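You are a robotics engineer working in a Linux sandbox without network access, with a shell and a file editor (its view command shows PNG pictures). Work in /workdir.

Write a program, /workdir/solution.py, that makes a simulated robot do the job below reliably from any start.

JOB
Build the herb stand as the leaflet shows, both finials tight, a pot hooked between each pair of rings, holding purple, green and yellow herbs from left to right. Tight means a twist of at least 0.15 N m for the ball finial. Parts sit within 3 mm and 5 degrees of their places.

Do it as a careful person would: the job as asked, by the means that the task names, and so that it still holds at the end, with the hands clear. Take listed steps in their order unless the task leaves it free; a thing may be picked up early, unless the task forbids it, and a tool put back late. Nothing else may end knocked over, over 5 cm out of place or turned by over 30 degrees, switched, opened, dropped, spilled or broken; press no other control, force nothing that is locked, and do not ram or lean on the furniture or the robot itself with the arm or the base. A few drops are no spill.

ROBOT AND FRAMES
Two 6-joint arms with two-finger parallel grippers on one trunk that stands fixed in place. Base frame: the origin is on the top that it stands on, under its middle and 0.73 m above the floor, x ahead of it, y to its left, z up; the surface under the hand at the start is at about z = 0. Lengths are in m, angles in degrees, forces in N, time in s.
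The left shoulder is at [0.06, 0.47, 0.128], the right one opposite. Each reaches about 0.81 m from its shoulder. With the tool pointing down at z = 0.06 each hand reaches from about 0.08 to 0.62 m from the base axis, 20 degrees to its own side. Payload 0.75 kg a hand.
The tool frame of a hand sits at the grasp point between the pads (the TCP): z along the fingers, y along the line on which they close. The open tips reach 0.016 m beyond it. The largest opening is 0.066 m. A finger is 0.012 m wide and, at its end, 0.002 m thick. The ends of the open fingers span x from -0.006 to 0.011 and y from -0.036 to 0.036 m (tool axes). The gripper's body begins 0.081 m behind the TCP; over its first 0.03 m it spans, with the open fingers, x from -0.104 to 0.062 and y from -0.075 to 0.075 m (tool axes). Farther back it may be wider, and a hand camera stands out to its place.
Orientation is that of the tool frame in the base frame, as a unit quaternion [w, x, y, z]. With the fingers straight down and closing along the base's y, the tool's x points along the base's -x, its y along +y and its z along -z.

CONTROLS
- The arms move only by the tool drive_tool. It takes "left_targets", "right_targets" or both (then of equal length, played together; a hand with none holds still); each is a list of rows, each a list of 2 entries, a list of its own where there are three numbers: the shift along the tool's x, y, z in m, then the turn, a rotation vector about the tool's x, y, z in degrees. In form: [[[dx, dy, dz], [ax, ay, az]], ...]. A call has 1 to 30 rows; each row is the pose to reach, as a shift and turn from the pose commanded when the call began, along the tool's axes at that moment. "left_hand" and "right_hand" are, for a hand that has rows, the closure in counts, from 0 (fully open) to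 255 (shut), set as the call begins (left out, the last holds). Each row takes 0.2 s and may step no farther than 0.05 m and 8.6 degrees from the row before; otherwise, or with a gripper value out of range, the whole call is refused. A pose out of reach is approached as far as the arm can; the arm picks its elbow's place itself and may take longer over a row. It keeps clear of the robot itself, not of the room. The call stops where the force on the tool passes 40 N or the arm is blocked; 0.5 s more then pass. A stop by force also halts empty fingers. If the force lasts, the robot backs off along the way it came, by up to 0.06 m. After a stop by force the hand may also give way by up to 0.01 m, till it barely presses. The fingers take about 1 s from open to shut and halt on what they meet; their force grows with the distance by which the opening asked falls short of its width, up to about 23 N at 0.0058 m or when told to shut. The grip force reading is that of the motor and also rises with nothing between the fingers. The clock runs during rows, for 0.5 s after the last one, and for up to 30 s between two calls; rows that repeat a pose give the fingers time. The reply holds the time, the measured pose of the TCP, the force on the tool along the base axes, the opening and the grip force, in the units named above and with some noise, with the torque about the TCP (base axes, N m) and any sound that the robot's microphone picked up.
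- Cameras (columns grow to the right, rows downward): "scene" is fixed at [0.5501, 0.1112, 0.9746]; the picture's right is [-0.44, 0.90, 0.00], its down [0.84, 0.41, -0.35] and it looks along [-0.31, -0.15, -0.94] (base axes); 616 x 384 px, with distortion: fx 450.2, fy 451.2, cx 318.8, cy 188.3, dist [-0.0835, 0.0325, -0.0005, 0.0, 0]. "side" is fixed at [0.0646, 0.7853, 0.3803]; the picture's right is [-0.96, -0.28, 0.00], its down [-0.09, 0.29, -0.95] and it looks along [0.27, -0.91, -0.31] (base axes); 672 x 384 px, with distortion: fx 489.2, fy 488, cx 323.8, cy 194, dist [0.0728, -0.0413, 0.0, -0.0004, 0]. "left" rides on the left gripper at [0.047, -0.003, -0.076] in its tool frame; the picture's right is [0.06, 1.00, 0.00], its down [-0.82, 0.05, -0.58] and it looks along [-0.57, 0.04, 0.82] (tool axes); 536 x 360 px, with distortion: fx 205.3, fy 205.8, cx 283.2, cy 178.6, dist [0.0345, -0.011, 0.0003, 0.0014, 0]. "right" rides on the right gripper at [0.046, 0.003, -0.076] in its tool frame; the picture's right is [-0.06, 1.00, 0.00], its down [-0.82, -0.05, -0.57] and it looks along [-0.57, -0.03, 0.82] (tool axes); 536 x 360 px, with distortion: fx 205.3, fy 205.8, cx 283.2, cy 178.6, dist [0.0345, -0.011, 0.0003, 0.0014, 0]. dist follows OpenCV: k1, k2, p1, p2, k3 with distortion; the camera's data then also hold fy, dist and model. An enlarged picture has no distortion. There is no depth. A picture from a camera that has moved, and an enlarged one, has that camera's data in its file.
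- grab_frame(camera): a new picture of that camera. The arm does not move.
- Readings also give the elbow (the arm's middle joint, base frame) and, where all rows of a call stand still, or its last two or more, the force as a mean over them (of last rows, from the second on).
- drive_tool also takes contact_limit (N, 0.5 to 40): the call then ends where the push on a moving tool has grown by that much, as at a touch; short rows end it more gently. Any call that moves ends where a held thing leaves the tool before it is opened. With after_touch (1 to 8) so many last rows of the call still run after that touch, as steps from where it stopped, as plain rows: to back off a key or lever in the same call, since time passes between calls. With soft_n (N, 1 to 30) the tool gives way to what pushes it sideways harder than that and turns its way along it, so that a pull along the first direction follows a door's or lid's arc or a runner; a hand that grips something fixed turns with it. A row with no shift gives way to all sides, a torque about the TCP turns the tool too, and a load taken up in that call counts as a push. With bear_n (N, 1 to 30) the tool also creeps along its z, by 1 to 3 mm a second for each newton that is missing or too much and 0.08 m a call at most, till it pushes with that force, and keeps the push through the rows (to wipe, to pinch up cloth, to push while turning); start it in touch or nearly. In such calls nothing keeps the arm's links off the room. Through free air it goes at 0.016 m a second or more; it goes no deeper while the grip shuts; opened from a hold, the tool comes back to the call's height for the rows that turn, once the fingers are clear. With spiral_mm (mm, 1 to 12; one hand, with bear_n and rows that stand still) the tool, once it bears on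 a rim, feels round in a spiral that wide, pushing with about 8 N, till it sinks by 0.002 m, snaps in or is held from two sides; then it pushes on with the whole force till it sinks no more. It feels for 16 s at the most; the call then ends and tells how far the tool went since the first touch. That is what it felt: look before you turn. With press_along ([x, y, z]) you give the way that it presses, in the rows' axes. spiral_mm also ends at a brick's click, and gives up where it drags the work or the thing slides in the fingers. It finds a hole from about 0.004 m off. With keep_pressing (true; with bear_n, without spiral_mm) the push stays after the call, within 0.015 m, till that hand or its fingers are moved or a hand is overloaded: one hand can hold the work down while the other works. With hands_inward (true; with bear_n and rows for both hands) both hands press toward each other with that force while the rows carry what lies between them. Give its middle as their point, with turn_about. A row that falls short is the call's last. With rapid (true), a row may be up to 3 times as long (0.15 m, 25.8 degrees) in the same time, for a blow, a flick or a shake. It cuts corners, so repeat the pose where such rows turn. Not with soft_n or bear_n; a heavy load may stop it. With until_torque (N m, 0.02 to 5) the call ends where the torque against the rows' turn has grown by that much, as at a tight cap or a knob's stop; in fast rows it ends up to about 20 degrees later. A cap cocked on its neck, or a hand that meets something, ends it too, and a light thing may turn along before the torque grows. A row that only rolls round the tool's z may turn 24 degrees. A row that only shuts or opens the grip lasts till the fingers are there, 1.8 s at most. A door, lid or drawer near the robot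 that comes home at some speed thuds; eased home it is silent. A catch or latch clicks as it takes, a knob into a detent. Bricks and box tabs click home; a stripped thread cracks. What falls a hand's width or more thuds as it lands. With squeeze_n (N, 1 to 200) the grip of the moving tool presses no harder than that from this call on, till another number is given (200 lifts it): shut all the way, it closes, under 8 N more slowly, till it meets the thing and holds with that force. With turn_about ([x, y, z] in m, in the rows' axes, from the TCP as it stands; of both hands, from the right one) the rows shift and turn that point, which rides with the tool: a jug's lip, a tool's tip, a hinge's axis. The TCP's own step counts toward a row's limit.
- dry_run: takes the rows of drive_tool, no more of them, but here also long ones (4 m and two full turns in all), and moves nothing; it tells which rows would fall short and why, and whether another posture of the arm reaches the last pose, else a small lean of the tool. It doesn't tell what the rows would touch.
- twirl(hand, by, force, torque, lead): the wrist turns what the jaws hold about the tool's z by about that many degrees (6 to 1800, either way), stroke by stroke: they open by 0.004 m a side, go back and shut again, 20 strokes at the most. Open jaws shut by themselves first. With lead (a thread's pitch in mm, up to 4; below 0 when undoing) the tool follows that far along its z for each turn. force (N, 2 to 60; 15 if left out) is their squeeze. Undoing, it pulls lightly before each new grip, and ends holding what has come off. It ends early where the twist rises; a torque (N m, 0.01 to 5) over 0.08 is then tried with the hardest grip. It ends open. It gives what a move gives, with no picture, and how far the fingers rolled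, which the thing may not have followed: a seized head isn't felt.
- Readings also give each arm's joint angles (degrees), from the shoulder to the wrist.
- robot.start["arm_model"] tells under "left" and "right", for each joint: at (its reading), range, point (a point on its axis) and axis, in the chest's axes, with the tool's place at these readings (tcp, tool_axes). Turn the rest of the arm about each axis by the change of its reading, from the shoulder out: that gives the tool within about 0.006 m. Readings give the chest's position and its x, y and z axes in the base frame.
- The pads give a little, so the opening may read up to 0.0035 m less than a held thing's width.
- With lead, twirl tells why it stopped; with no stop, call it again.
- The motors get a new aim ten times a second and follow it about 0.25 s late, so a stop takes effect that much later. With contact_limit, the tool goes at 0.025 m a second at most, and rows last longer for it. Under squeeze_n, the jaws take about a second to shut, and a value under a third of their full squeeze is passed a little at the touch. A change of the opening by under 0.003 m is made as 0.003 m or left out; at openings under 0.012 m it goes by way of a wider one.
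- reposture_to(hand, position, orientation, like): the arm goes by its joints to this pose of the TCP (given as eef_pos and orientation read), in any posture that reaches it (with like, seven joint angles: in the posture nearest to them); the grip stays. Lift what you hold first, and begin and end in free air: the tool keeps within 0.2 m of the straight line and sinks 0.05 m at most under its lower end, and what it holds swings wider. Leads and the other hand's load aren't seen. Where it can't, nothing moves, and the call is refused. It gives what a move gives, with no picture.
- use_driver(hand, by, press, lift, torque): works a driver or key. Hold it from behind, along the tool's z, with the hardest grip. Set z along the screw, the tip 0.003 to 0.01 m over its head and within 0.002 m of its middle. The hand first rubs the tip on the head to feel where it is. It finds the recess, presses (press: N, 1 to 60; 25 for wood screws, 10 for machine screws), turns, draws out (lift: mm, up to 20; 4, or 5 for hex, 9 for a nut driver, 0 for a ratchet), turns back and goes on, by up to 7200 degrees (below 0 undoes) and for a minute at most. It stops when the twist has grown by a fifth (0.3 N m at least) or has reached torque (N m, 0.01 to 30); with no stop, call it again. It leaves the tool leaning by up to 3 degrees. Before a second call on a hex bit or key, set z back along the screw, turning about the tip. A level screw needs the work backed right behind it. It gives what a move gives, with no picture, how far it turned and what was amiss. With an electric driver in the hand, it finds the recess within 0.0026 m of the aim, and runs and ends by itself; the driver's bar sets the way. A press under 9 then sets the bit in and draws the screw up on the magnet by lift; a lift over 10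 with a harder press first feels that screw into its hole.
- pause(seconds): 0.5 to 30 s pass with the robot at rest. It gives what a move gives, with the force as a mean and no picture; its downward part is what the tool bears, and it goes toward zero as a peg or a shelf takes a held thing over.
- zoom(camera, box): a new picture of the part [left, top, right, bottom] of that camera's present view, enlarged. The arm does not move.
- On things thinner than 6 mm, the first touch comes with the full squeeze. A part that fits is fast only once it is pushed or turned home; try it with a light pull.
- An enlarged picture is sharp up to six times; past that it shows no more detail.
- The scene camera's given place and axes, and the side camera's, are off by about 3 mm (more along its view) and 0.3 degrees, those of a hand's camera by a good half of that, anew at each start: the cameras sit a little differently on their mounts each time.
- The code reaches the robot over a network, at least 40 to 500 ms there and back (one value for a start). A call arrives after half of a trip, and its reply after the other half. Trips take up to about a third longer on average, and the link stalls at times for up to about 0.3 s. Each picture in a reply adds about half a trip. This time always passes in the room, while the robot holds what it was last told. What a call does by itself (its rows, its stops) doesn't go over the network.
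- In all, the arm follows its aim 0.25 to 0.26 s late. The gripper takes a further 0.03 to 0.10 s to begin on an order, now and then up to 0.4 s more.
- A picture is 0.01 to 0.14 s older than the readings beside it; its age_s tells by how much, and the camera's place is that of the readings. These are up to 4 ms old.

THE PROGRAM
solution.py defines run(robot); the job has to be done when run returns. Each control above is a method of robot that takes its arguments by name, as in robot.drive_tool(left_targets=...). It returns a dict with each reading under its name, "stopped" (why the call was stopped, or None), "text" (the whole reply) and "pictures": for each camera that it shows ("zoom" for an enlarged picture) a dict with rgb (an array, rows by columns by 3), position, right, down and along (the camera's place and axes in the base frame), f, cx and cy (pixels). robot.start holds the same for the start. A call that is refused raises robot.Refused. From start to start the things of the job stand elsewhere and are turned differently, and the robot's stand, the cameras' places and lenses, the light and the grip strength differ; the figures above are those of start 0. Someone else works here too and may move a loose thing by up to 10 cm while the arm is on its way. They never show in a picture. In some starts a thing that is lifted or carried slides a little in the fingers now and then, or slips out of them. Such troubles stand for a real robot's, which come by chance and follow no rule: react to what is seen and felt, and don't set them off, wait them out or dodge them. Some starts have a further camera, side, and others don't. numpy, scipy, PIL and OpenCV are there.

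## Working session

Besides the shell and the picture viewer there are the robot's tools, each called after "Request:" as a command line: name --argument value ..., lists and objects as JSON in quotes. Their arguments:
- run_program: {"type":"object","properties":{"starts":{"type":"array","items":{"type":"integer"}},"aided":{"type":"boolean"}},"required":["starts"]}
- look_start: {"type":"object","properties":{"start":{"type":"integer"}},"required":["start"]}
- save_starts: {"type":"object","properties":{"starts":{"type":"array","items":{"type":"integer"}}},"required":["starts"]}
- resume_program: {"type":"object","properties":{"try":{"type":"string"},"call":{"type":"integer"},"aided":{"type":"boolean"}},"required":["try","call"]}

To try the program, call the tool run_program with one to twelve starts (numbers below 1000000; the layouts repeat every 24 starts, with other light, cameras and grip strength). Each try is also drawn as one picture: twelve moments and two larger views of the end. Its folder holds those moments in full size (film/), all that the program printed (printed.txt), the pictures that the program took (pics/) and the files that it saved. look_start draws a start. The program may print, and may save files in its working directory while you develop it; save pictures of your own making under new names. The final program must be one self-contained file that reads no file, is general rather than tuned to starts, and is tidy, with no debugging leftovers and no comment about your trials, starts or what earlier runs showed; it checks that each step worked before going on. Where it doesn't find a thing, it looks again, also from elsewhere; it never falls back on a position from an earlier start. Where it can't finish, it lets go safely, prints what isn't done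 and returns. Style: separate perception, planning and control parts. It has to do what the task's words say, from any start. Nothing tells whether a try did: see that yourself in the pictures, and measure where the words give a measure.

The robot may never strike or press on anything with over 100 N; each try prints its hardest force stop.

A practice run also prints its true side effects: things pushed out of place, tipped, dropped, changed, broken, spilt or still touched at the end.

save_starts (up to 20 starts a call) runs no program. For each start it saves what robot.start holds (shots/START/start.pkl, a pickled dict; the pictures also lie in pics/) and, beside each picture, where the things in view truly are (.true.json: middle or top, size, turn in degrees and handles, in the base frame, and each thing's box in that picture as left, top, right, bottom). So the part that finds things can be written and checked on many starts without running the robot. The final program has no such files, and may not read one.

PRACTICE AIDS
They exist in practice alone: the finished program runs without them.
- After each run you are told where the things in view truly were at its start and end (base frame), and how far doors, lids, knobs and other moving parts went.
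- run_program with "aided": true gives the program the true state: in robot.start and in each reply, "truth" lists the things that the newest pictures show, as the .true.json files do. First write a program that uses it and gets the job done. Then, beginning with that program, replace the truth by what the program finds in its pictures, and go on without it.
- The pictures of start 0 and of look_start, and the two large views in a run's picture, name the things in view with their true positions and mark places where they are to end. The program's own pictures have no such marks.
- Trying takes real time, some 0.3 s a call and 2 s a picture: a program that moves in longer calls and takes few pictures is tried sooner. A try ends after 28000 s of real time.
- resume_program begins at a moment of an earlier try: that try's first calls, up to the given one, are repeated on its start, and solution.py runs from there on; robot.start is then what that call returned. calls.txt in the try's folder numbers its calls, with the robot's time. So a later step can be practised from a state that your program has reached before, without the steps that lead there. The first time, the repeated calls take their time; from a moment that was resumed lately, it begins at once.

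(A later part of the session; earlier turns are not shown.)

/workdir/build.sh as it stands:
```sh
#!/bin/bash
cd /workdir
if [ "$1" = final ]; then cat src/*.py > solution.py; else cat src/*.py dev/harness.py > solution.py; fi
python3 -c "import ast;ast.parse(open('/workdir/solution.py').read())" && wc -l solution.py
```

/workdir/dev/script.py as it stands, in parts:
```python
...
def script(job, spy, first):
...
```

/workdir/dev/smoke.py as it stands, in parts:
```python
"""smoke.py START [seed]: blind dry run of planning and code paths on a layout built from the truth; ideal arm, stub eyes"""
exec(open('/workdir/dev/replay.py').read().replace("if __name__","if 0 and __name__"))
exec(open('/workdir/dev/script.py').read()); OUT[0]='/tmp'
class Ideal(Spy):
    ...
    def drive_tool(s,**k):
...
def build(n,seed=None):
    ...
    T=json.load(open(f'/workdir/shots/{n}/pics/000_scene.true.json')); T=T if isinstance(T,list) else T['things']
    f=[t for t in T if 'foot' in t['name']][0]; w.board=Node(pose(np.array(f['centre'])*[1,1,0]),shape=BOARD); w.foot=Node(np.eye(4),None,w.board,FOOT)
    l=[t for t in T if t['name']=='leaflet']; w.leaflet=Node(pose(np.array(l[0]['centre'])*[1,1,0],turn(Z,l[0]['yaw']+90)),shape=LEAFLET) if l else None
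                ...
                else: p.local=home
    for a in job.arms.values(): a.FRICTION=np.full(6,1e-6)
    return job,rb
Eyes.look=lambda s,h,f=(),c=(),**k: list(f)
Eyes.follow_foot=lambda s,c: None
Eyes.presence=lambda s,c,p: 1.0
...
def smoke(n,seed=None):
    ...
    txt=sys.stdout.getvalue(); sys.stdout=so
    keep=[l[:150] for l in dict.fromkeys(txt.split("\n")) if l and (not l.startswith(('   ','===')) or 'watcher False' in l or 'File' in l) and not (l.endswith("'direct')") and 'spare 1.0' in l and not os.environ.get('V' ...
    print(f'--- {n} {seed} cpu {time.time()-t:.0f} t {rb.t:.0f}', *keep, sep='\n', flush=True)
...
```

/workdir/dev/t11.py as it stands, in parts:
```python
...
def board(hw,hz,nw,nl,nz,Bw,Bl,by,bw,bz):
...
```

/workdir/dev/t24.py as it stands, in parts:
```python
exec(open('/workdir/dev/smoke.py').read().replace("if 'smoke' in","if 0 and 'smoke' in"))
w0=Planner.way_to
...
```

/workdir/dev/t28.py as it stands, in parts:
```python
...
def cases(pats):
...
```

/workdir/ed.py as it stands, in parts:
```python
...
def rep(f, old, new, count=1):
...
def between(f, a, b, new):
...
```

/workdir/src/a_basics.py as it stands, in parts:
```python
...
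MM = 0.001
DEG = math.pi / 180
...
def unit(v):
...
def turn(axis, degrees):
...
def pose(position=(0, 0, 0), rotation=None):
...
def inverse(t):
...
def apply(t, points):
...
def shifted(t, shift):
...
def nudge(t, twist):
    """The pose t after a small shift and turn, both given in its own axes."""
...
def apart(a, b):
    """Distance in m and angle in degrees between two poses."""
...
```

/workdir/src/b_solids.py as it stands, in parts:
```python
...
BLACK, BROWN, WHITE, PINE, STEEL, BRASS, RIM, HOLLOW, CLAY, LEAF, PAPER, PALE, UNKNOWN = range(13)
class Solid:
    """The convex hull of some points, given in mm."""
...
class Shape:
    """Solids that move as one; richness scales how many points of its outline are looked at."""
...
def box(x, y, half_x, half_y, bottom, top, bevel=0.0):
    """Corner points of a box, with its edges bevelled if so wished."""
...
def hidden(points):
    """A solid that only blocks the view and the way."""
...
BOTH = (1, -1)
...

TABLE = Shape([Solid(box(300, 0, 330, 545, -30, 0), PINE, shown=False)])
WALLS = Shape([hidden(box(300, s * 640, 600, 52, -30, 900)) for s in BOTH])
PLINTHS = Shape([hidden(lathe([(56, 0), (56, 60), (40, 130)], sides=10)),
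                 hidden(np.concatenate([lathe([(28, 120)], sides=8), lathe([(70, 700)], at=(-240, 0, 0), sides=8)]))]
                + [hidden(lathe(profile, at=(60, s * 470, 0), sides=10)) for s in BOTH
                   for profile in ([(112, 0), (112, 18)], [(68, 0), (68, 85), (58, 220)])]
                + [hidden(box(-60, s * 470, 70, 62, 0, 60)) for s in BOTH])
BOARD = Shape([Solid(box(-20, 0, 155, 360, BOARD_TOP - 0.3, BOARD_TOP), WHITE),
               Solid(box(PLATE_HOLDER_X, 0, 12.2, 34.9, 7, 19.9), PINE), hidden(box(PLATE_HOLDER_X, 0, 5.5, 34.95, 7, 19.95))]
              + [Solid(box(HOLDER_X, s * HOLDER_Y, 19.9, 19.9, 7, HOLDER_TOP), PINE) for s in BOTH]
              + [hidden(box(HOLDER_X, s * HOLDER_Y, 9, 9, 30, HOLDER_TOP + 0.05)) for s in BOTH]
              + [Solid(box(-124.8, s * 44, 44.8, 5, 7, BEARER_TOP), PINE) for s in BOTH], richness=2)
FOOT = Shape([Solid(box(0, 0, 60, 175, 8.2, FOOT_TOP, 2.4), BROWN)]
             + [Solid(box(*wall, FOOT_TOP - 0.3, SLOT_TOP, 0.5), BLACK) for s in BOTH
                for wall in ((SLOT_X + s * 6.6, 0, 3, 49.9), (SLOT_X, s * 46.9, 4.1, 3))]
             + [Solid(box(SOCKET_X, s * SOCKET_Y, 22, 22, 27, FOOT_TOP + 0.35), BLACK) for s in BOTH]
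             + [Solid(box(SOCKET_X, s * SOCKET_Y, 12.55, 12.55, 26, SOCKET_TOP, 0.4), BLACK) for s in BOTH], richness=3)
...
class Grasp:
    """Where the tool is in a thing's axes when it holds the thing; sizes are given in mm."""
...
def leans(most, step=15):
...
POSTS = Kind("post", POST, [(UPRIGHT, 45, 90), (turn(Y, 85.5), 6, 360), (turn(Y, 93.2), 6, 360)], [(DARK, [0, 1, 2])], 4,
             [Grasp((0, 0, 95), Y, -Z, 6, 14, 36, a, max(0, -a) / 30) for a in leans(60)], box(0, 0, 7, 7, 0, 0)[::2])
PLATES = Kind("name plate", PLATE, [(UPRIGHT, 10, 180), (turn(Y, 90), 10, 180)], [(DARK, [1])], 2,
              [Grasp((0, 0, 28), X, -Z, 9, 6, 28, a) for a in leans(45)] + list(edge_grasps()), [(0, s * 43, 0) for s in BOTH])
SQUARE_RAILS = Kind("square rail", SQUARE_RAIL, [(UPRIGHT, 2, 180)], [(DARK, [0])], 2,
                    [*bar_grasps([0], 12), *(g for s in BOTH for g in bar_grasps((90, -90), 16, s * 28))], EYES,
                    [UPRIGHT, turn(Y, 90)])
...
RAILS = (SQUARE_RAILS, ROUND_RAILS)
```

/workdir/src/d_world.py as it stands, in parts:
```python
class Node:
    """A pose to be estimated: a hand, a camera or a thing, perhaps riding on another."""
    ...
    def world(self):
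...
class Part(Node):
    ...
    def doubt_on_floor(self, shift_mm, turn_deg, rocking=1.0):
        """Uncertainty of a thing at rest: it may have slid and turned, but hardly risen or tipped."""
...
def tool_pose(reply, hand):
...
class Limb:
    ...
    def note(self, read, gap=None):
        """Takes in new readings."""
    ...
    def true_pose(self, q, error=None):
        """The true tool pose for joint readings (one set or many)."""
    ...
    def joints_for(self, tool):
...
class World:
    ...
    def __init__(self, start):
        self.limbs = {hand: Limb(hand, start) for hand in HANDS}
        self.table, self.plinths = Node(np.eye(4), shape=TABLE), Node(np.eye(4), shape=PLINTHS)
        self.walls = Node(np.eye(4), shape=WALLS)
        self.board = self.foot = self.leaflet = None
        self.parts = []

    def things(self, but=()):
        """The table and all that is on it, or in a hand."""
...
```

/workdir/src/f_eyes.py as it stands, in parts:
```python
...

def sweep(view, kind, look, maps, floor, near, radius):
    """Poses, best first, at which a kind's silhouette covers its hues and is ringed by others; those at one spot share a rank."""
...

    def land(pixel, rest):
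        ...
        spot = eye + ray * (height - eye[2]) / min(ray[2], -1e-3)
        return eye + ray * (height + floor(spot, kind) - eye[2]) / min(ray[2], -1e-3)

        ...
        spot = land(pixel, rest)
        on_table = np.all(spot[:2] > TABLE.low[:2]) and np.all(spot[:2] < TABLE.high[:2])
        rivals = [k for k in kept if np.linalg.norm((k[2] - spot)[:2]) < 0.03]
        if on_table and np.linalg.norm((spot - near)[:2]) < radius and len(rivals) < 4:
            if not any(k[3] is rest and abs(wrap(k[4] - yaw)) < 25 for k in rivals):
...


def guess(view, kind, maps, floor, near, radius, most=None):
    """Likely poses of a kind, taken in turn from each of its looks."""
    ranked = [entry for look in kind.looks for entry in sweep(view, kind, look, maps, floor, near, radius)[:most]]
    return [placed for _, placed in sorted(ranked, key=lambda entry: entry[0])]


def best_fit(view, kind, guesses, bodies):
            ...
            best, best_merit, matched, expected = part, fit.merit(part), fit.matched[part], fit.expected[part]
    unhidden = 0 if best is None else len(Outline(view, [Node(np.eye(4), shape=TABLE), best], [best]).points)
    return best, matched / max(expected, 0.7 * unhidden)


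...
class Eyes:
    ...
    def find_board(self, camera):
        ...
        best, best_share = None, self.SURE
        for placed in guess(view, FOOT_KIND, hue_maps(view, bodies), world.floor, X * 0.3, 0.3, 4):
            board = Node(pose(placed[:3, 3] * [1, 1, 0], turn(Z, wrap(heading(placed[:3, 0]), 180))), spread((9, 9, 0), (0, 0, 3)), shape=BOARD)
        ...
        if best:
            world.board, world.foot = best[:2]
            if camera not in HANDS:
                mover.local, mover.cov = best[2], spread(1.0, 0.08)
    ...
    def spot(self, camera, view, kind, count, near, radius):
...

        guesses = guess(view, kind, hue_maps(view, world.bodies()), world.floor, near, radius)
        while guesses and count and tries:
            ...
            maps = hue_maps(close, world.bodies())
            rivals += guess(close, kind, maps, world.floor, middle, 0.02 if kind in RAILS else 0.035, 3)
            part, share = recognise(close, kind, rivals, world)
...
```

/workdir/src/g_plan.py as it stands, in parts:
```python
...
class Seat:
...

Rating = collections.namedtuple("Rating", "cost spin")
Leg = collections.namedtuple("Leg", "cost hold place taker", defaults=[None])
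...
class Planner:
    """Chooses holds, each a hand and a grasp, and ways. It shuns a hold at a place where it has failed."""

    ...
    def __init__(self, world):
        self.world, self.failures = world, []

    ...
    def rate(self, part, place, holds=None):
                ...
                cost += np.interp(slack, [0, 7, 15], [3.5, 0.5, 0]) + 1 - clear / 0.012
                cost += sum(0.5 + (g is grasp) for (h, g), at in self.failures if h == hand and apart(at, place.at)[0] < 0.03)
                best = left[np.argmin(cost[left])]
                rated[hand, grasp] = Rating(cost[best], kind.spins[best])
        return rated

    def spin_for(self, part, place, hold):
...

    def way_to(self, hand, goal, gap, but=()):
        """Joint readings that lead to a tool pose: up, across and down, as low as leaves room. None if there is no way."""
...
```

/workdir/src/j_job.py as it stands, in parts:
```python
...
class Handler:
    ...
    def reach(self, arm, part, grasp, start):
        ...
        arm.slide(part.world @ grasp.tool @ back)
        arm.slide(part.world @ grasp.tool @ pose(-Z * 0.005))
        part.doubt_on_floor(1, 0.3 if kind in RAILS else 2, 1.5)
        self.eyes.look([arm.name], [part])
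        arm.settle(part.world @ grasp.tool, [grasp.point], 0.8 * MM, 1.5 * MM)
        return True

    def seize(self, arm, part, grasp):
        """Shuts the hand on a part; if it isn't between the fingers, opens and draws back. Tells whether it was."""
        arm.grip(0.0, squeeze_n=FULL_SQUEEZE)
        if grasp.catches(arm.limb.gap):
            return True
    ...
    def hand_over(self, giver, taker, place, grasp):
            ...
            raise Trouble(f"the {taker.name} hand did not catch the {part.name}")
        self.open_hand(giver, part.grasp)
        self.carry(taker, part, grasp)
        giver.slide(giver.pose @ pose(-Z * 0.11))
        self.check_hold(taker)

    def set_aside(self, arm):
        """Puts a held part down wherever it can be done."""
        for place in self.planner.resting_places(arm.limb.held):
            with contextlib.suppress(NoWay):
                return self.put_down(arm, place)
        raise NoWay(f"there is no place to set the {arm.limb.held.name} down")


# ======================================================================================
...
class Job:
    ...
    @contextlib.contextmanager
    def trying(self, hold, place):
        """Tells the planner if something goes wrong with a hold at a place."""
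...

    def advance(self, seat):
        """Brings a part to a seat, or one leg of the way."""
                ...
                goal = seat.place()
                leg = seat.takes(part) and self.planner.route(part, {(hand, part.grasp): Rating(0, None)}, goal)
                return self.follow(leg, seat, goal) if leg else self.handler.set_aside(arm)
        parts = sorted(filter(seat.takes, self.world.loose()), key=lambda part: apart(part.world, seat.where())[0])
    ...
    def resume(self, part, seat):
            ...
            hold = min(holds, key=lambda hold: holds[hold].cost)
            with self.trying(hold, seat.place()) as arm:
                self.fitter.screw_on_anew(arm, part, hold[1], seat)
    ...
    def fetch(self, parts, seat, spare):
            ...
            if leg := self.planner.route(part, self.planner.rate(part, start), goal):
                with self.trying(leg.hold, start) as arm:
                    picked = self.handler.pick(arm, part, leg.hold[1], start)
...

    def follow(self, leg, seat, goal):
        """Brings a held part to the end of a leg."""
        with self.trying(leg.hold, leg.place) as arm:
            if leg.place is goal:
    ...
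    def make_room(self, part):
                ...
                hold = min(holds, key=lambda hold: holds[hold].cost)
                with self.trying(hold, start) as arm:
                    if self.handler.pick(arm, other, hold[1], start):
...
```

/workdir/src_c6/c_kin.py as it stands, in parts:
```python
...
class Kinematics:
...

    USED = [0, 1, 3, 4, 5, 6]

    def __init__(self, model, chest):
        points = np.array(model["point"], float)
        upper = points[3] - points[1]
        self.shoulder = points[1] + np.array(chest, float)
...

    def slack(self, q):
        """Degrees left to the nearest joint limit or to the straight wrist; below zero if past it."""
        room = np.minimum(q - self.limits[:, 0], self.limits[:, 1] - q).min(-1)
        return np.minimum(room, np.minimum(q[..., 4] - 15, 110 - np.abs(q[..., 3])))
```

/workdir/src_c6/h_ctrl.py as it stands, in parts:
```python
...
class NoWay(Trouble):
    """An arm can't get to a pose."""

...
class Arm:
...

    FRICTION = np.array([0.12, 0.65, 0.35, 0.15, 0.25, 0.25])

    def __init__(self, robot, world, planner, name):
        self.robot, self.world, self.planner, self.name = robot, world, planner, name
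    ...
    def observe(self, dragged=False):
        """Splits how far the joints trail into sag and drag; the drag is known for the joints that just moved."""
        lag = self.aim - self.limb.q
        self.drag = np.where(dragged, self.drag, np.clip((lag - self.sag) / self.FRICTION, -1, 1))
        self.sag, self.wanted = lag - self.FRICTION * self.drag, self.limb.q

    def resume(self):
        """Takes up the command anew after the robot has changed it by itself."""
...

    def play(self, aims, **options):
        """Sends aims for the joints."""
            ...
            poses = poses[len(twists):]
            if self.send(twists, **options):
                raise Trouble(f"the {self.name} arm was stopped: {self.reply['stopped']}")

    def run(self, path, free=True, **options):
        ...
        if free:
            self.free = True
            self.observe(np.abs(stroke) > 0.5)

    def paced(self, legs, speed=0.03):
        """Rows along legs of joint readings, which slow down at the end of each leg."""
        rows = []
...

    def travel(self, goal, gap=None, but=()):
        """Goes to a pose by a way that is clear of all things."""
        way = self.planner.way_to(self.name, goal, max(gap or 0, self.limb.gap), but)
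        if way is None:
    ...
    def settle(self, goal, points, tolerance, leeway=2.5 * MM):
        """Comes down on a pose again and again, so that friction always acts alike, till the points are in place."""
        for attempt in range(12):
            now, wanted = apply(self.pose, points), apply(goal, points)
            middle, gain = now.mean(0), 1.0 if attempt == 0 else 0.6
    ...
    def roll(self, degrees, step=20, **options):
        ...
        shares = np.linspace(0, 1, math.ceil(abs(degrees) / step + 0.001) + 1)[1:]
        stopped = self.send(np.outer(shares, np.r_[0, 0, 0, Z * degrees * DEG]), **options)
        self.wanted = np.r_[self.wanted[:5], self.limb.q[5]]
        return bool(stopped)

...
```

```bash
cd /workdir && cp -r src src_c7 && cat > /tmp/e1.py <<'E'
import sys; sys.path.insert(0,'/workdir')
from ed import *
rep('b','''TABLE = Shape([Solid(box(300, 0, 330, 545, -30, 0), PINE, shown=False)])
WALLS = Shape([hidden(box(300, s * 640, 600, 52, -30, 900)) for s in BOTH])
''','''TABLE = Shape([Solid(box(20, 0, 360, 580, -30, 0), PINE, shown=False)])
WALLS = Shape([hidden(box(0, -655, 700, 50, -30, 900)), hidden(box(435, 0, 50, 700, -30, 900))])
''')
rep('c','''    USED = [0, 1, 3, 4, 5, 6]
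''','''    USED = [0, 1, 3, 4, 5, 6]
    # The controller keeps these balls round the fingers (middle, radius) out of a drum round the arm's base (radius, height).
    BALLS = np.array([(0, s * 30, z, radius) for s in BOTH for z, radius in ((-11, 43), (-68, 66))]) * MM
    DRUM = np.array([93, 77]) * MM
''')
between('c','    def slack(self, q):',None,'''    def slack(self, q):
        """Degrees left to the nearest joint limit, to the straight wrist, or to the arm's own base; below zero if past it."""
        tool = self.forward(q)
        balls = self.BALLS[:, :3] @ np.swapaxes(tool[..., :3, :3], -1, -2) + tool[..., None, :3, 3]
        beyond = np.stack([np.linalg.norm((balls - self.shoulder)[..., :2], axis=-1), balls[..., 2]], -1) - self.DRUM
        to_base = (np.linalg.norm(np.maximum(beyond, 0), axis=-1) - self.BALLS[:, 3]).min(-1)
        to_limit = np.minimum(q - self.limits[:, 0], self.limits[:, 1] - q).min(-1)
        return np.minimum.reduce([to_limit, q[..., 4] - 15, 110 - np.abs(q[..., 3]), to_base / (2 * MM)])
''')
rep('d','''        self.table, self.plinths = Node(np.eye(4), shape=TABLE), Node(np.eye(4), shape=PLINTHS)
        self.walls = Node(np.eye(4), shape=WALLS)
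        self.board = self.foot = self.leaflet = None
        self.parts = []
''','''        self.plinths, self.table = Node(np.eye(4), shape=PLINTHS), Node(pose(X * 0.3), shape=TABLE)
        self.walls = Node(np.eye(4), parent=self.table, shape=WALLS)
        self.board = self.foot = self.leaflet = None
        self.parts = []

    def anchor(self, board, foot):
        self.board, self.foot, self.table.local = board, foot, pose(board.world[:3, 3])

    def on_table(self, point):
        at = apply(inverse(self.table.world), point)[:2]
        return np.all(at > TABLE.low[:2]) and np.all(at < TABLE.high[:2])
''')
rep('f','def sweep(view, kind, look, maps, floor, near, radius):','def sweep(view, kind, look, maps, world, near, radius):')
rep('f','(height + floor(spot, kind) - eye[2])','(height + world.floor(spot, kind) - eye[2])')
rep('f','''        on_table = np.all(spot[:2] > TABLE.low[:2]) and np.all(spot[:2] < TABLE.high[:2])
''','')
rep('f','if on_table and np.linalg','if world.on_table(spot) and np.linalg')
rep('f','def guess(view, kind, maps, floor, near, radius, most=None):','def guess(view, kind, maps, world, near, radius, most=None):')
rep('f','sweep(view, kind, look, maps, floor, near, radius)[:most]','sweep(view, kind, look, maps, world, near, radius)[:most]')
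rep('f','world.floor, X * 0.3','world, X * 0.3'); rep('f','world.floor, near, radius)','world, near, radius)'); rep('f','maps, world.floor, middle','maps, world, middle')
rep('f','''    unhidden = 0 if best is None else len(Outline(view, [Node(np.eye(4), shape=TABLE), best], [best]).points)
''','''    unhidden = 0 if best is None else len(Outline(view, [b for b in bodies if b.shape is TABLE] + [best], [best]).points)
''')
rep('f','            world.board, world.foot = best[:2]\n','            world.anchor(*best[:2])\n')

# planner
rep('g','''Rating = collections.namedtuple("Rating", "cost spin")''','''Rating = collections.namedtuple("Rating", "cost spin tool", defaults=[None, None])''')
rep('g','''It shuns a hold at a place where it has failed."""''','''It shuns tool poses that are like those which have failed."""''')
rep('g','''                cost += sum(0.5 + (g is grasp) for (h, g), at in self.failures if h == hand and apart(at, place.at)[0] < 0.03)
                best = left[np.argmin(cost[left])]
                rated[hand, grasp] = Rating(cost[best], kind.spins[best])
        return rated
''','''                cost += self.stigma(hand, tools)
                best = left[np.argmin(cost[left])]
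                rated[hand, grasp] = Rating(cost[best], kind.spins[best], tools[best])
        return rated

    def stigma(self, hand, tools):
        """What it costs that a hand has failed at poses like these."""
        cost = np.zeros(len(tools))
        for failed, weight in self.failures[hand]:
            off = inverse(failed) @ tools
            likeness = np.maximum(1 - Rotation.from_matrix(off[:, :3, :3]).magnitude() / (45 * DEG), 0)
            cost += (0.5 + weight * likeness) * (np.linalg.norm(off[:, :3, 3], axis=1) < 0.06)
        return cost
''')
rep('g','self.world, self.failures = world, []','self.world, self.failures = world, collections.defaultdict(list)')
between('g','    def way_to(self',None,'''    def way_out(self, limb, clear_of):
        """Joint readings that lead a hand out of a tight spot, each step the way that gains the most room."""
        way, tool = [limb.q], limb.hand.world
        steps = 0.01 * unit([d for d in itertools.product((-1, 0, 1), repeat=3) if any(d)])
        for _ in range(12):
            q = limb.joints_for(np.array([shifted(tool, step) for step in steps]))
            now, clear = clear_of(way[-1][None])[0], clear_of(q)
            allowed = (clear > now - 0.0005) & (limb.kin.slack(q) > min(0, limb.kin.slack(way[-1])))
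            if now > 0.02 or not allowed.any():
                break
            best = np.argmax(np.where(allowed, clear + 0.05 * steps @ (Z - tool[:3, 2]), -1))
            way, tool = way + [q[best]], shifted(tool, steps[best])
        return np.array(way)

    def way_over(self, limb, start, goal, clear_of):
        """Legs from one tool pose to another: up, across and down, as low as leaves room. None if there is no such way."""
        ends = [self.ladder(limb, end, clear_of) for end in (start, goal)]
        best, best_clear = None, 0.002
        for height in np.arange(min(start[2, 3], goal[2, 3]), max(start[2, 3], goal[2, 3]) + 0.25, 2 * RUNG):
            up, down = (rungs[:max(1, round((height - end[2, 3]) / RUNG) + 1)] for rungs, end in zip(ends, (start, goal)))
            for via in ([], [np.r_[up[-1][0], -8, 75, 0, 100, up[-1][5]], np.r_[down[-1][0], -8, 75, 0, 100, down[-1][5]]]):
                corners = [up[-1], *via, down[-1]]
                across = np.concatenate([np.linspace(a, b, 2 + int(np.max(np.abs(b - a) / [1.5, 1.5, 1.5, 4, 4, 6])))
                                         for a, b in zip(corners, corners[1:])])
                clear = clear_of(across).min() if limb.kin.slack(across).min() >= min(0, limb.kin.slack(up[-1])) - 1 else -1
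                clear = min(clear, 0.01 + clear / 4) if via else clear
                if clear > best_clear:
                    best, best_clear = [up, across, down[::-1]], clear
                if clear >= 0.02:
                    return best
        return best

    def way_to(self, hand, goal, gap):
        """Legs of joint readings that lead a hand to a tool pose; None if there is no way."""
        limb, obstacles = self.world.limbs[hand], self.obstacles(hand)
        load = None if limb.held is None else apply(limb.held.local, limb.held.kind.skin)

        def clear_of(q):
            return clearance(*arm_balls(limb, q, gap, load), obstacles)

        if limb.kin.slack(limb.joints_for(goal)) < 0 or clear_of(limb.joints_for(goal[None]))[0] < -0.004:
            return None
        if way := self.way_over(limb, limb.hand.world, goal, clear_of):
            return way
        out = self.way_out(limb, clear_of)
        way = self.way_over(limb, limb.true_pose(out[-1]), goal, clear_of)
        return way and [out] + way
''')

# control
rep('h','''    """An arm can't get to a pose."""''','''    """An arm can't get to a pose, or was stopped on its way."""''')
rep('h','''        lag = self.aim - self.limb.q
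''','''        if np.abs(self.aim - self.limb.q).max() > self.MOST_LAG:
            self.take_over()
        lag = self.aim - self.limb.q
''')
rep('h','''    FRICTION = np.array([0.12, 0.65, 0.35, 0.15, 0.25, 0.25])
''','''    FRICTION = np.array([0.12, 0.65, 0.35, 0.15, 0.25, 0.25])
    MOST_LAG = 5.0
''')
between('h','    def resume(self):','    def play(self','''    def take_over(self):
        """Takes up the command anew after the robot has changed it by itself."""
        self.wanted, self.command = self.limb.q, self.limb.kin.forward(self.limb.q + self.sag + self.FRICTION * self.drag)
        if "is now the measured one" in self.reply["text"]:
            self.command = self.limb.read

    def send(self, twists, **options):
        """Sends twists from the commanded pose as the rows of one call; gives the reason if they were not all played."""
        rows = [[t[:3].tolist(), (t[3:] / DEG).tolist()] for t in twists]
        try:
            self.reply = self.robot.drive_tool(**{f"{self.name}_targets": rows}, **options)
        except self.robot.Refused as refusal:
            raise NoWay(f"a move of the {self.name} arm was refused: {refusal}") from refusal
        for hand, limb in self.world.limbs.items():
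            limb.note(tool_pose(self.reply, hand), self.reply[f"{hand}_finger_gap"])
        self.command = nudge(self.command, twists[-1])
        reason = self.reply["stopped"] or ("out of reach" if "out of reach" in self.reply["text"] else None)
        if reason:
            self.free = False
            self.take_over()
        if self.limb.held is not None and self.limb.gap < self.limb.held.grasp.width * 0.4 - 0.0005:
            raise Lost(self.limb.held, f"has left the {self.name} hand")
        return reason

''')
rep('h','''            if self.send(twists, **options):
                raise Trouble(f"the {self.name} arm was stopped: {self.reply['stopped']}")''','''            if reason := self.send(twists, **options):
                raise NoWay(f"the {self.name} arm was stopped: {reason}")''')
rep('h','''    def travel(self, goal, gap=None, but=()):''','''    def travel(self, goal, gap=None):''')
rep('h','max(gap or 0, self.limb.gap), but)','max(gap or 0, self.limb.gap))')
rep('h','''            self.free = True
            across, height = self.miss(goal, points)
            if across < tolerance * (1 + 0.1 * attempt) and height < leeway:
                break
''','''            self.free, first = True, first if attempt else command
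            across, height = self.miss(goal, points)
            if across < tolerance * (1 + 0.1 * attempt) and height < leeway:
                break
            if apart(first, command)[0] > 0.014:
                self.play(self.limb.kin.solve(np.array([shifted(first, Z * 0.007)] * 2)))
                raise NoWay(f"something holds the {self.name} hand back")
''')
rep('h','''till the points are in place."""
''','''till the points are in place."""
        first = None
''')
rep('h','''        stopped = self.send(np.outer''','''        reason = self.send(np.outer''')
rep('h','''        self.wanted = np.r_[self.wanted[:5], self.limb.q[5]]
        return bool(stopped)''','''        self.wanted = np.r_[self.wanted[:5], self.limb.q[5]]
        return bool(reason and self.reply["stopped"])''')

# job
rep('j','''        for place in self.planner.resting_places(arm.limb.held):
            with contextlib.suppress(NoWay):
                return self.put_down(arm, place)
        raise NoWay(f"there is no place to set the {arm.limb.held.name} down")''','''        for place in self.planner.resting_places(arm.limb.held):
            with contextlib.suppress(NoWay):
                self.put_down(arm, place)
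            if arm.limb.held is None:
                return
        raise NoWay(f"there is no place to set the {arm.limb.held.name} down")''')
between('j','    def trying(self','    def advance','''    def trying(self, part, hold, place):
        """Tells the planner if something goes wrong with a hold at a place."""
        ratings = self.planner.rate(part, place, [hold]).values()
        try:
            yield self.arms[hold[0]]
        except Trouble as trouble:
            self.planner.failures[hold[0]] += [(rating.tool, 6 if isinstance(trouble, NoWay) else 1.5) for rating in ratings]
            raise

''')
rep('j','Rating(0, None)','Rating(0)')
rep('j','return self.follow(leg, seat, goal) if leg','return self.follow(part, leg, seat, goal) if leg')
rep('j','with self.trying(hold, seat.place()) as arm','with self.trying(part, hold, seat.place()) as arm')
rep('j','with self.trying(leg.hold, start) as arm','with self.trying(part, leg.hold, start) as arm')
rep('j','                    self.follow(leg, seat, goal)','                    self.follow(part, leg, seat, goal)')
rep('j','def follow(self, leg, seat, goal):','def follow(self, part, leg, seat, goal):')
rep('j','with self.trying(leg.hold, leg.place) as arm','with self.trying(part, leg.hold, leg.place) as arm')
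rep('j','with self.trying(hold, start) as arm','with self.trying(other, hold, start) as arm')
rep('/workdir/dev/smoke.py',"w.board=Node(pose(np.array(f['centre'])*[1,1,0]),shape=BOARD); w.foot=Node(np.eye(4),None,w.board,FOOT)","b=Node(pose(np.array(f['centre'])*[1,1,0]),shape=BOARD); w.anchor(b,Node(np.eye(4),None,b,FOOT))")
E
python3 /tmp/e1.py && ./build.sh && ls shots && (OMP_NUM_THREADS=1 python3 dev/smoke.py 1 3 6 8 0 2 > /tmp/s1.txt 2>&1 & OMP_NUM_THREADS=1 python3 dev/smoke.py 9 11 4 5 7 10 > /tmp/s2.txt 2>&1; wait; cat /tmp/s1.txt /tmp/s2.txt)
```

```text
2611 solution.py
0
1
10
11
2
24
25
26
27
3
4
5
6
7
8
9
--- 1 None cpu 13 t 496
Traceback (most recent call last):
  File "/workdir/dev/smoke.py", line 51, in smoke
  File "<string>", line 22, in script
  File "/workdir/src/j_job.py", line 442, in fill
  File "/workdir/src/j_job.py", line 373, in advance
  File "/workdir/src/j_job.py", line 399, in fetch
  File "/workdir/src/j_job.py", line 49, in pick
  File "/workdir/src/j_job.py", line 21, in reach
  File "/workdir/src/f_eyes.py", line 280, in reconsider
  File "/workdir/src/f_eyes.py", line 176, in shoot
  File "/workdir/dev/harness.py", line 34, in call
AttributeError: 'function' object has no attribute 'zoom'
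--- 3 None cpu 31 t 565
ROUTE finial at [ 298. -275.   22.] tilt 87 spare 1.0: ('right', 13, 9.3, 'via [ 208. -133.   21.] tilt 87')
ROUTE finial at [ 190. -133.   22.] tilt 87 spare 1.0: ('right', 3, 4.6, 'via [190. -33.   8.] tilt 0')
Traceback (most recent call last):
  File "/workdir/dev/smoke.py", line 51, in smoke
  File "<string>", line 22, in script
  File "/workdir/src/j_job.py", line 442, in fill
  File "/workdir/src/j_job.py", line 373, in advance
  File "/workdir/src/j_job.py", line 399, in fetch
  File "/workdir/src/j_job.py", line 49, in pick
  File "/workdir/src/j_job.py", line 21, in reach
  File "/workdir/src/f_eyes.py", line 280, in reconsider
  File "/workdir/src/f_eyes.py", line 176, in shoot
  File "/workdir/dev/harness.py", line 34, in call
AttributeError: 'function' object has no attribute 'zoom'
--- 6 None cpu 14 t 508
Traceback (most recent call last):
  File "/workdir/dev/smoke.py", line 51, in smoke
  File "<string>", line 22, in script
  File "/workdir/src/j_job.py", line 442, in fill
  File "/workdir/src/j_job.py", line 373, in advance
  File "/workdir/src/j_job.py", line 399, in fetch
  File "/workdir/src/j_job.py", line 49, in pick
  File "/workdir/src/j_job.py", line 21, in reach
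  File "/workdir/src/f_eyes.py", line 280, in reconsider
  File "/workdir/src/f_eyes.py", line 176, in shoot
  File "/workdir/dev/harness.py", line 34, in call
AttributeError: 'function' object has no attribute 'zoom'
--- 8 None cpu 11 t 480
Traceback (most recent call last):
  File "/workdir/dev/smoke.py", line 51, in smoke
  File "<string>", line 22, in script
  File "/workdir/src/j_job.py", line 442, in fill
  File "/workdir/src/j_job.py", line 373, in advance
  File "/workdir/src/j_job.py", line 399, in fetch
  File "/workdir/src/j_job.py", line 49, in pick
  File "/workdir/src/j_job.py", line 21, in reach
  File "/workdir/src/f_eyes.py", line 280, in reconsider
  File "/workdir/src/f_eyes.py", line 176, in shoot
  File "/workdir/dev/harness.py", line 34, in call
AttributeError: 'function' object has no attribute 'zoom'
--- 0 None cpu 30 t 558
ROUTE finial at [316. 257.  22.] tilt 87 spare 1.0: ('left', 1, 8.4, 'via [208. 117.  21.] tilt 87')
ROUTE finial at [190. 117.  22.] tilt 87 spare 1.0: ('left', 3, 4.6, 'via [190.  17.   8.] tilt 0')
Traceback (most recent call last):
  File "/workdir/dev/smoke.py", line 51, in smoke
  File "<string>", line 22, in script
  File "/workdir/src/j_job.py", line 442, in fill
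  File "/workdir/src/j_job.py", line 373, in advance
  File "/workdir/src/j_job.py", line 399, in fetch
  File "/workdir/src/j_job.py", line 49, in pick
  File "/workdir/src/j_job.py", line 21, in reach
  File "/workdir/src/f_eyes.py", line 280, in reconsider
  File "/workdir/src/f_eyes.py", line 176, in shoot
  File "/workdir/dev/harness.py", line 34, in call
AttributeError: 'function' object has no attribute 'zoom'
--- 2 None cpu 29 t 558
ROUTE finial at [380. 203.  22.] tilt 87 spare 1.0: ('left', 1, 8.2, 'via [118. 167.  13.] tilt 87')
ROUTE finial at [100. 167.  14.] tilt 87 spare 1.0: ('left', 4, 4.3, 'via [240. -33.   8.] tilt 0')
Traceback (most recent call last):
  File "/workdir/dev/smoke.py", line 51, in smoke
  File "<string>", line 22, in script
  File "/workdir/src/j_job.py", line 442, in fill
  File "/workdir/src/j_job.py", line 373, in advance
  File "/workdir/src/j_job.py", line 399, in fetch
  File "/workdir/src/j_job.py", line 49, in pick
  File "/workdir/src/j_job.py", line 21, in reach
  File "/workdir/src/f_eyes.py", line 280, in reconsider
  File "/workdir/src/f_eyes.py", line 176, in shoot
  File "/workdir/dev/harness.py", line 34, in call
AttributeError: 'function' object has no attribute 'zoom'
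--- 9 None cpu 29 t 557
ROUTE finial at [ 253. -220.   22.] tilt 87 spare 1.0: ('right', 0, 8.7, 'via [ 140. -101.   21.] tilt 87')
ROUTE finial at [140. -83.  22.] tilt 87 spare 1.0: ('right', 2, 5.4, 'via [140. -83.   8.] tilt 0')
Traceback (most recent call last):
  File "/workdir/dev/smoke.py", line 51, in smoke
  File "<string>", line 22, in script
  File "/workdir/src/j_job.py", line 442, in fill
  File "/workdir/src/j_job.py", line 373, in advance
  File "/workdir/src/j_job.py", line 399, in fetch
  File "/workdir/src/j_job.py", line 49, in pick
  File "/workdir/src/j_job.py", line 21, in reach
  File "/workdir/src/f_eyes.py", line 280, in reconsider
  File "/workdir/src/f_eyes.py", line 176, in shoot
  File "/workdir/dev/harness.py", line 34, in call
AttributeError: 'function' object has no attribute 'zoom'
--- 11 None cpu 31 t 590
ROUTE finial at [273. 250.  22.] tilt 87 spare 1.0: ('left', 13, 9.7, 'via [153. -70.  21.] tilt 87')
ROUTE finial at [140. -83.  22.] tilt 87 spare 1.0: ('right', 3, 4.7, 'via [140. -83.   8.] tilt 0')
Traceback (most recent call last):
  File "/workdir/dev/smoke.py", line 51, in smoke
  File "<string>", line 22, in script
  File "/workdir/src/j_job.py", line 442, in fill
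  File "/workdir/src/j_job.py", line 373, in advance
  File "/workdir/src/j_job.py", line 399, in fetch
  File "/workdir/src/j_job.py", line 49, in pick
  File "/workdir/src/j_job.py", line 21, in reach
  File "/workdir/src/f_eyes.py", line 280, in reconsider
  File "/workdir/src/f_eyes.py", line 176, in shoot
  File "/workdir/dev/harness.py", line 34, in call
AttributeError: 'function' object has no attribute 'zoom'
--- 4 None cpu 32 t 567
ROUTE finial at [ 302. -207.   22.] tilt 87 spare 1.0: ('right', 14, 10.7, 'via [203.   4.  21.] tilt 87')
ROUTE finial at [190.  17.  22.] tilt 87 spare 1.0: ('left', 3, 4.8, 'via [190.  17.   8.] tilt 0')
Traceback (most recent call last):
  File "/workdir/dev/smoke.py", line 51, in smoke
  File "<string>", line 22, in script
  File "/workdir/src/j_job.py", line 442, in fill
  File "/workdir/src/j_job.py", line 373, in advance
  File "/workdir/src/j_job.py", line 399, in fetch
  File "/workdir/src/j_job.py", line 49, in pick
  File "/workdir/src/j_job.py", line 21, in reach
  File "/workdir/src/f_eyes.py", line 280, in reconsider
  File "/workdir/src/f_eyes.py", line 176, in shoot
  File "/workdir/dev/harness.py", line 34, in call
AttributeError: 'function' object has no attribute 'zoom'
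--- 5 None cpu 12 t 491
Traceback (most recent call last):
  File "/workdir/dev/smoke.py", line 51, in smoke
  File "<string>", line 22, in script
  File "/workdir/src/j_job.py", line 442, in fill
  File "/workdir/src/j_job.py", line 373, in advance
  File "/workdir/src/j_job.py", line 399, in fetch
  File "/workdir/src/j_job.py", line 49, in pick
  File "/workdir/src/j_job.py", line 21, in reach
  File "/workdir/src/f_eyes.py", line 280, in reconsider
  File "/workdir/src/f_eyes.py", line 176, in shoot
  File "/workdir/dev/harness.py", line 34, in call
AttributeError: 'function' object has no attribute 'zoom'
--- 7 None cpu 13 t 490
Traceback (most recent call last):
  File "/workdir/dev/smoke.py", line 51, in smoke
  File "<string>", line 22, in script
  File "/workdir/src/j_job.py", line 442, in fill
  File "/workdir/src/j_job.py", line 373, in advance
  File "/workdir/src/j_job.py", line 399, in fetch
  File "/workdir/src/j_job.py", line 49, in pick
  File "/workdir/src/j_job.py", line 21, in reach
  File "/workdir/src/f_eyes.py", line 280, in reconsider
  File "/workdir/src/f_eyes.py", line 176, in shoot
  File "/workdir/dev/harness.py", line 34, in call
AttributeError: 'function' object has no attribute 'zoom'
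--- 10 None cpu 12 t 489
Traceback (most recent call last):
  File "/workdir/dev/smoke.py", line 51, in smoke
  File "<string>", line 22, in script
  File "/workdir/src/j_job.py", line 442, in fill
  File "/workdir/src/j_job.py", line 373, in advance
  File "/workdir/src/j_job.py", line 399, in fetch
  File "/workdir/src/j_job.py", line 49, in pick
  File "/workdir/src/j_job.py", line 21, in reach
  File "/workdir/src/f_eyes.py", line 280, in reconsider
  File "/workdir/src/f_eyes.py", line 176, in shoot
  File "/workdir/dev/harness.py", line 34, in call
AttributeError: 'function' object has no attribute 'zoom'
```

```bash
cd /workdir && python3 - <<'E'
from ed import *
f='/workdir/dev/smoke.py'
rep(f,"Eyes.follow_foot=","Eyes.reconsider=lambda s,c,p: None\nEyes.follow_foot=")
rep(f,"""    for a in job.arms.values(): a.FRICTION""","""    if os.environ.get('DROP'):
        for key in os.environ['DROP'].split(','):
            kind=globals()[key]; p=w.of_kind(kind)[rng.integers(len(w.of_kind(kind)))]; home=p.local; c=p.middle
            for k in range(400):
                if kind in RAILS: R=turn(Z,rng.normal(0,6))@turn(Y,rng.choice([90,-90]) if kind is SQUARE_RAILS else rng.uniform(-90,90))
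                else: R=turn(Z,rng.uniform(0,360))@kind.rests[rng.integers(1,len(kind.rests))][:3,:3]
                at=c+np.r_[rng.uniform(-1,1,2)*(.02 if kind in RAILS else .04+k*.0003),0]
                p.local=pose(at-R@kind.shape.middle,R); sk=apply(p.local,kind.skin); p.local[2,3]+=w.floor(p.middle,kind)-sk[:,2].min()
                if kind in RAILS: p.local=w.lay(kind,p.local,p.middle+Z)
                sk=apply(p.local,kind.skin)
                if clearance(sk[None]+Z*.003,0.,w.things([p,w.table]))[0]>.002: break
            else: p.local=home
    for a in job.arms.values(): a.FRICTION""")
rep(f,"""    keep=[l[:150] for l""","""    txt=re.sub(r"ROUTE finial.*(via|direct).*\\n","",txt) if not os.environ.get('V') else txt
    keep=[l[:130] for l""")
rep(f,"exec(open('/workdir/dev/script.py')","import re; exec(open('/workdir/dev/script.py')")
E
cat > dev/sm2.sh <<'E'
#!/bin/bash
# sm2.sh cases... : smoke tests on two cores
a=(); b=(); i=0; for x in "$@"; do if (( i++ % 2 )); then b+=($x); else a+=($x); fi; done
cd /workdir; OMP_NUM_THREADS=1 python3 dev/smoke.py ${a[@]} > /tmp/s1.txt 2>&1 & OMP_NUM_THREADS=1 python3 dev/smoke.py ${b[@]} > /tmp/s2.txt 2>&1; wait; cat /tmp/s1.txt /tmp/s2.txt
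E
chmod +x dev/sm2.sh; dev/sm2.sh 0 1 2 3 4 5 6 7 8 9 10 11
```

```text
--- 0 None cpu 43 t 783
--- 2 None cpu 42 t 772
--- 4 None cpu 46 t 782
--- 6 None cpu 41 t 778
ROUTE yellow herb at [ 221. -487.   23.] tilt 86 spare 1.0: None
ROUTE yellow herb at [ 221. -487.   23.] tilt 86 spare 0.5: ('right', 11, 9.9, 'via [177. -96.  27.] tilt 86')
--- 8 None cpu 35 t 734
ROUTE yellow herb at [ 462. -425.   23.] tilt 86 spare 1.0: ('right', 12, 6.4, 'via [  63. -146.   19.] tilt 86')
--- 10 None cpu 24 t 723
--- 1 None cpu 26 t 725
--- 3 None cpu 50 t 788
--- 5 None cpu 26 t 715
--- 7 None cpu 25 t 728
--- 9 None cpu 50 t 789
--- 11 None cpu 55 t 852
ROUTE purple herb at [ 254. -430.   23.] tilt 86 spare 1.0: ('right', 11, 7.2, 'via [177. -46.  27.] tilt 86')
```

```bash
cd /workdir && python3 - <<'E'
from ed import *
rep('c','((-11, 43), (-68, 66))','((-11, 41), (-68, 64))')
rep('j','''        arm.slide(part.world @ grasp.tool @ pose(-Z * 0.005))
        part.doubt_on_floor(1, 0.3 if kind in RAILS else 2, 1.5)
        self.eyes.look([arm.name], [part])
        arm.settle(part.world @ grasp.tool, [grasp.point], 0.8 * MM, 1.5 * MM)
        return True
''','''        try:
            arm.slide(part.world @ grasp.tool @ pose(-Z * 0.005))
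            part.doubt_on_floor(1, 0.3 if kind in RAILS else 2, 1.5)
            self.eyes.look([arm.name], [part])
            arm.settle(part.world @ grasp.tool, [grasp.point], 0.8 * MM, 1.5 * MM)
        except NoWay:
            if max(arm.miss(part.world @ grasp.tool, [grasp.point])) > 0.005:
                raise
        return True
''')
E
DROP=POTS,POSTS dev/sm2.sh 0:1 1:2 2:3 5:4 8:5 9:6; DROP=PLATES,SQUARE_RAILS,ROUND_RAILS dev/sm2.sh 0:1 1:2 2:3 5:4
```

```text
--- 0 1 cpu 9 t 193
ROUTE post at [372. 202.  18.] tilt 93 spare 1.0: None
ROUTE post at [372. 202.  18.] tilt 93 spare 0.5: None
CONFIRM post
MAKE ROOM for post
ROUTE post at [372. 202.  18.] tilt 93 spare 0.0: None
post: no grasp brings a post to its place
STOPPED the post could not be fitted
UNDONE ('right post', 'name plate', 'square rail', 'round rail', 'left finial', 'right finial', 'left pot', 'middle pot', 'right p
--- 2 3 cpu 7 t 170
ROUTE post at [471. 173.  18.] tilt 93 spare 1.0: None
ROUTE post at [471. 173.  18.] tilt 93 spare 0.5: None
CONFIRM post
MAKE ROOM for post
ROUTE post at [471. 173.  18.] tilt 93 spare 0.0: None
post: no grasp brings a post to its place
STOPPED the post could not be fitted
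UNDONE ('right post', 'name plate', 'square rail', 'round rail', 'left finial', 'right finial', 'left pot', 'middle pot', 'right p
--- 8 5 cpu 6 t 155
ROUTE post at [ 469. -239.   18.] tilt 93 spare 1.0: None
ROUTE post at [ 469. -239.   18.] tilt 93 spare 0.5: None
CONFIRM post
MAKE ROOM for post
ROUTE post at [ 469. -239.   18.] tilt 93 spare 0.0: None
post: no grasp brings a post to its place
STOPPED the post could not be fitted
UNDONE ('right post', 'name plate', 'square rail', 'round rail', 'left finial', 'right finial', 'left pot', 'middle pot', 'right p
--- 1 2 cpu 10 t 181
ROUTE post at [ 322. -221.   21.] tilt 86 spare 1.0: None
ROUTE post at [ 322. -221.   21.] tilt 86 spare 0.5: None
CONFIRM post
MAKE ROOM for post
ROUTE post at [ 322. -221.   21.] tilt 86 spare 0.0: None
post: no grasp brings a post to its place
STOPPED the post could not be fitted
UNDONE ('right post', 'name plate', 'square rail', 'round rail', 'left finial', 'right finial', 'left pot', 'middle pot', 'right p
--- 5 4 cpu 8 t 173
ROUTE post at [398. 280.  18.] tilt 93 spare 1.0: None
ROUTE post at [398. 280.  18.] tilt 93 spare 0.5: None
CONFIRM post
MAKE ROOM for post
ROUTE post at [398. 280.  18.] tilt 93 spare 0.0: None
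post: no grasp brings a post to its place
STOPPED the post could not be fitted
UNDONE ('right post', 'name plate', 'square rail', 'round rail', 'left finial', 'right finial', 'left pot', 'middle pot', 'right p
--- 9 6 cpu 38 t 844
ROUTE post at [380. 233.  21.] tilt 86 spare 1.0: None
ROUTE post at [380. 233.  21.] tilt 86 spare 0.5: ('left', 7, 3.5, 'direct')
ROUTE finial at [296. 248.  27.] tilt 0 spare 1.0: None
ROUTE finial at [296. 248.  27.] tilt 0 spare 0.5: None
CONFIRM finial
MAKE ROOM for finial
--- 0 1 cpu 96 t 865
ROUTE name plate at [373.  16.  31.] tilt 90 spare 1.0: ('left', 24, 7.6, 'OVER [200.  17. 160.] tilt 45')
name plate: the left arm can't reach that far
ROUTE square rail at [224.  15.  52.] tilt 90 spare 1.0: ('left', 16, 5.8, 'OVER [250.  17. 220.] tilt 45')
ROUTE round rail at [137.   9.  43.] tilt 73 spare 1.0: ('right', 72, 6.1, 'OVER [200.  17. 220.] tilt 25')
--- 2 3 cpu 54 t 834
ROUTE name plate at [428. -24.  31.] tilt 90 spare 1.0: ('right', 24, 7.6, 'OVER [250. -33. 160.] tilt 45')
ROUTE square rail at [282. -31.  52.] tilt 90 spare 1.0: ('right', 30, 6.9, 'OVER [250. -33. 220.] tilt 45')
ROUTE round rail at [203. -19.  51.] tilt 78 spare 1.0: ('left', 86, 5.8, 'OVER [250. -33. 220.] tilt 45')
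round rail: the left arm can't reach that far
--- 1 2 cpu 15 t 237
ROUTE name plate at [343. -60.  11.] tilt 90 spare 1.0: None
ROUTE name plate at [343. -60.  11.] tilt 90 spare 0.5: None
CONFIRM name plate
MAKE ROOM for name plate
ROUTE name plate at [343. -60.  11.] tilt 90 spare 0.0: None
name plate: no grasp brings a name plate to its place
STOPPED the name plate could not be fitted
UNDONE ('name plate', 'square rail', 'round rail', 'left finial', 'right finial', 'left pot', 'middle pot', 'right pot', 'purple h
--- 5 4 cpu 81 t 813
ROUTE name plate at [375.  36.  31.] tilt 90 spare 1.0: ('left', 24, 7.7, 'OVER [200.  17. 160.] tilt 45')
name plate: the left arm can't reach that far
ROUTE square rail at [231.  -2.  52.] tilt 90 spare 1.0: ('left', 30, 6.1, 'OVER [200.  17. 220.] tilt 45')
ROUTE round rail at [170.   9.  54.] tilt 60 spare 1.0: ('left', 72, 5.8, 'OVER [200.  17. 220.] tilt 25')
```

```bash
cd /workdir && python3 - <<'E'
from ed import *
rep('b','''[Grasp((0, 0, 95), Y, -Z, 6, 14, 36, a, max(0, -a) / 30) for a in leans(60)], box''','''[Grasp((0, 0, 95), Y, -Z, 6, 14, 36, a, max(0, -a) / 30) for a in leans(60)]
             + [Grasp((0, 0, 95), Y, -Z, 12, 14, 30, s * a, 1.0) for s in BOTH for a in (50, 60, 75, 90)], box''')
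rep('j','''        self.open_hand(giver, part.grasp)
        self.carry(taker, part, grasp)
        giver.slide(giver.pose @ pose(-Z * 0.11))
''','''        back = standoff(part.kind, part.grasp)
        self.open_hand(giver, part.grasp)
        self.carry(taker, part, grasp)
        giver.slide(giver.pose @ pose(-Z * back))
''')
E
DROP=POTS,POSTS dev/sm2.sh 0:1 1:2 2:3 5:4 8:5 9:6 3:7 4:8; DROP=PLATES,SQUARE_RAILS,ROUND_RAILS dev/sm2.sh 0:1 2:3
```

```text
--- 0 1 cpu 11 t 193
ROUTE post at [372. 202.  18.] tilt 93 spare 1.0: None
ROUTE post at [372. 202.  18.] tilt 93 spare 0.5: None
CONFIRM post
MAKE ROOM for post
ROUTE post at [372. 202.  18.] tilt 93 spare 0.0: None
post: no grasp brings a post to its place
STOPPED the post could not be fitted
UNDONE ('right post', 'name plate', 'square rail', 'round rail', 'left finial', 'right finial', 'left pot', 'middle pot', 'right p
--- 2 3 cpu 82 t 786
ROUTE pot at [273. 330.  30.] tilt 82 spare 1.0: ('left', 56, 6.3, 'via [233. -26.   8.] tilt 0')
--- 8 5 cpu 7 t 155
ROUTE post at [ 469. -239.   18.] tilt 93 spare 1.0: None
ROUTE post at [ 469. -239.   18.] tilt 93 spare 0.5: None
CONFIRM post
MAKE ROOM for post
ROUTE post at [ 469. -239.   18.] tilt 93 spare 0.0: None
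post: no grasp brings a post to its place
STOPPED the post could not be fitted
UNDONE ('right post', 'name plate', 'square rail', 'round rail', 'left finial', 'right finial', 'left pot', 'middle pot', 'right p
--- 3 7 cpu 10 t 165
ROUTE post at [ 361. -283.   18.] tilt 93 spare 1.0: None
ROUTE post at [ 361. -283.   18.] tilt 93 spare 0.5: None
CONFIRM post
MAKE ROOM for post
ROUTE post at [ 361. -283.   18.] tilt 93 spare 0.0: None
post: no grasp brings a post to its place
STOPPED the post could not be fitted
UNDONE ('right post', 'name plate', 'square rail', 'round rail', 'left finial', 'right finial', 'left pot', 'middle pot', 'right p
--- 1 2 cpu 34 t 769
ROUTE post at [ 322. -221.   21.] tilt 86 spare 1.0: None
ROUTE post at [ 322. -221.   21.] tilt 86 spare 0.5: ('right', 11, 13.0, 'via [ 425. -428.    7.] tilt 86')
--- 5 4 cpu 10 t 173
ROUTE post at [398. 280.  18.] tilt 93 spare 1.0: None
ROUTE post at [398. 280.  18.] tilt 93 spare 0.5: None
CONFIRM post
MAKE ROOM for post
ROUTE post at [398. 280.  18.] tilt 93 spare 0.0: None
post: no grasp brings a post to its place
STOPPED the post could not be fitted
UNDONE ('right post', 'name plate', 'square rail', 'round rail', 'left finial', 'right finial', 'left pot', 'middle pot', 'right p
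--- 9 6 cpu 45 t 850
ROUTE finial at [296. 248.  27.] tilt 0 spare 1.0: None
ROUTE finial at [296. 248.  27.] tilt 0 spare 0.5: None
CONFIRM finial
MAKE ROOM for finial
--- 4 8 cpu 10 t 179
ROUTE post at [ 423. -200.   21.] tilt 86 spare 1.0: None
ROUTE post at [ 423. -200.   21.] tilt 86 spare 0.5: None
CONFIRM post
MAKE ROOM for post
ROUTE post at [ 423. -200.   21.] tilt 86 spare 0.0: None
post: no grasp brings a post to its place
STOPPED the post could not be fitted
UNDONE ('right post', 'name plate', 'square rail', 'round rail', 'left finial', 'right finial', 'left pot', 'middle pot', 'right p
--- 0 1 cpu 102 t 866
ROUTE name plate at [373.  16.  31.] tilt 90 spare 1.0: ('left', 24, 7.6, 'OVER [200.  17. 160.] tilt 45')
ROUTE square rail at [224.  15.  52.] tilt 90 spare 1.0: ('left', 16, 5.8, 'OVER [250.  17. 220.] tilt 45')
ROUTE round rail at [137.   9.  43.] tilt 73 spare 1.0: ('right', 72, 6.1, 'OVER [200.  17. 220.] tilt 25')
--- 2 3 cpu 62 t 834
ROUTE name plate at [428. -24.  31.] tilt 90 spare 1.0: ('right', 24, 7.6, 'OVER [250. -33. 160.] tilt 45')
ROUTE square rail at [282. -31.  52.] tilt 90 spare 1.0: ('right', 30, 6.9, 'OVER [250. -33. 220.] tilt 45')
ROUTE round rail at [203. -19.  51.] tilt 78 spare 1.0: ('left', 86, 5.8, 'OVER [250. -33. 220.] tilt 45')
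```

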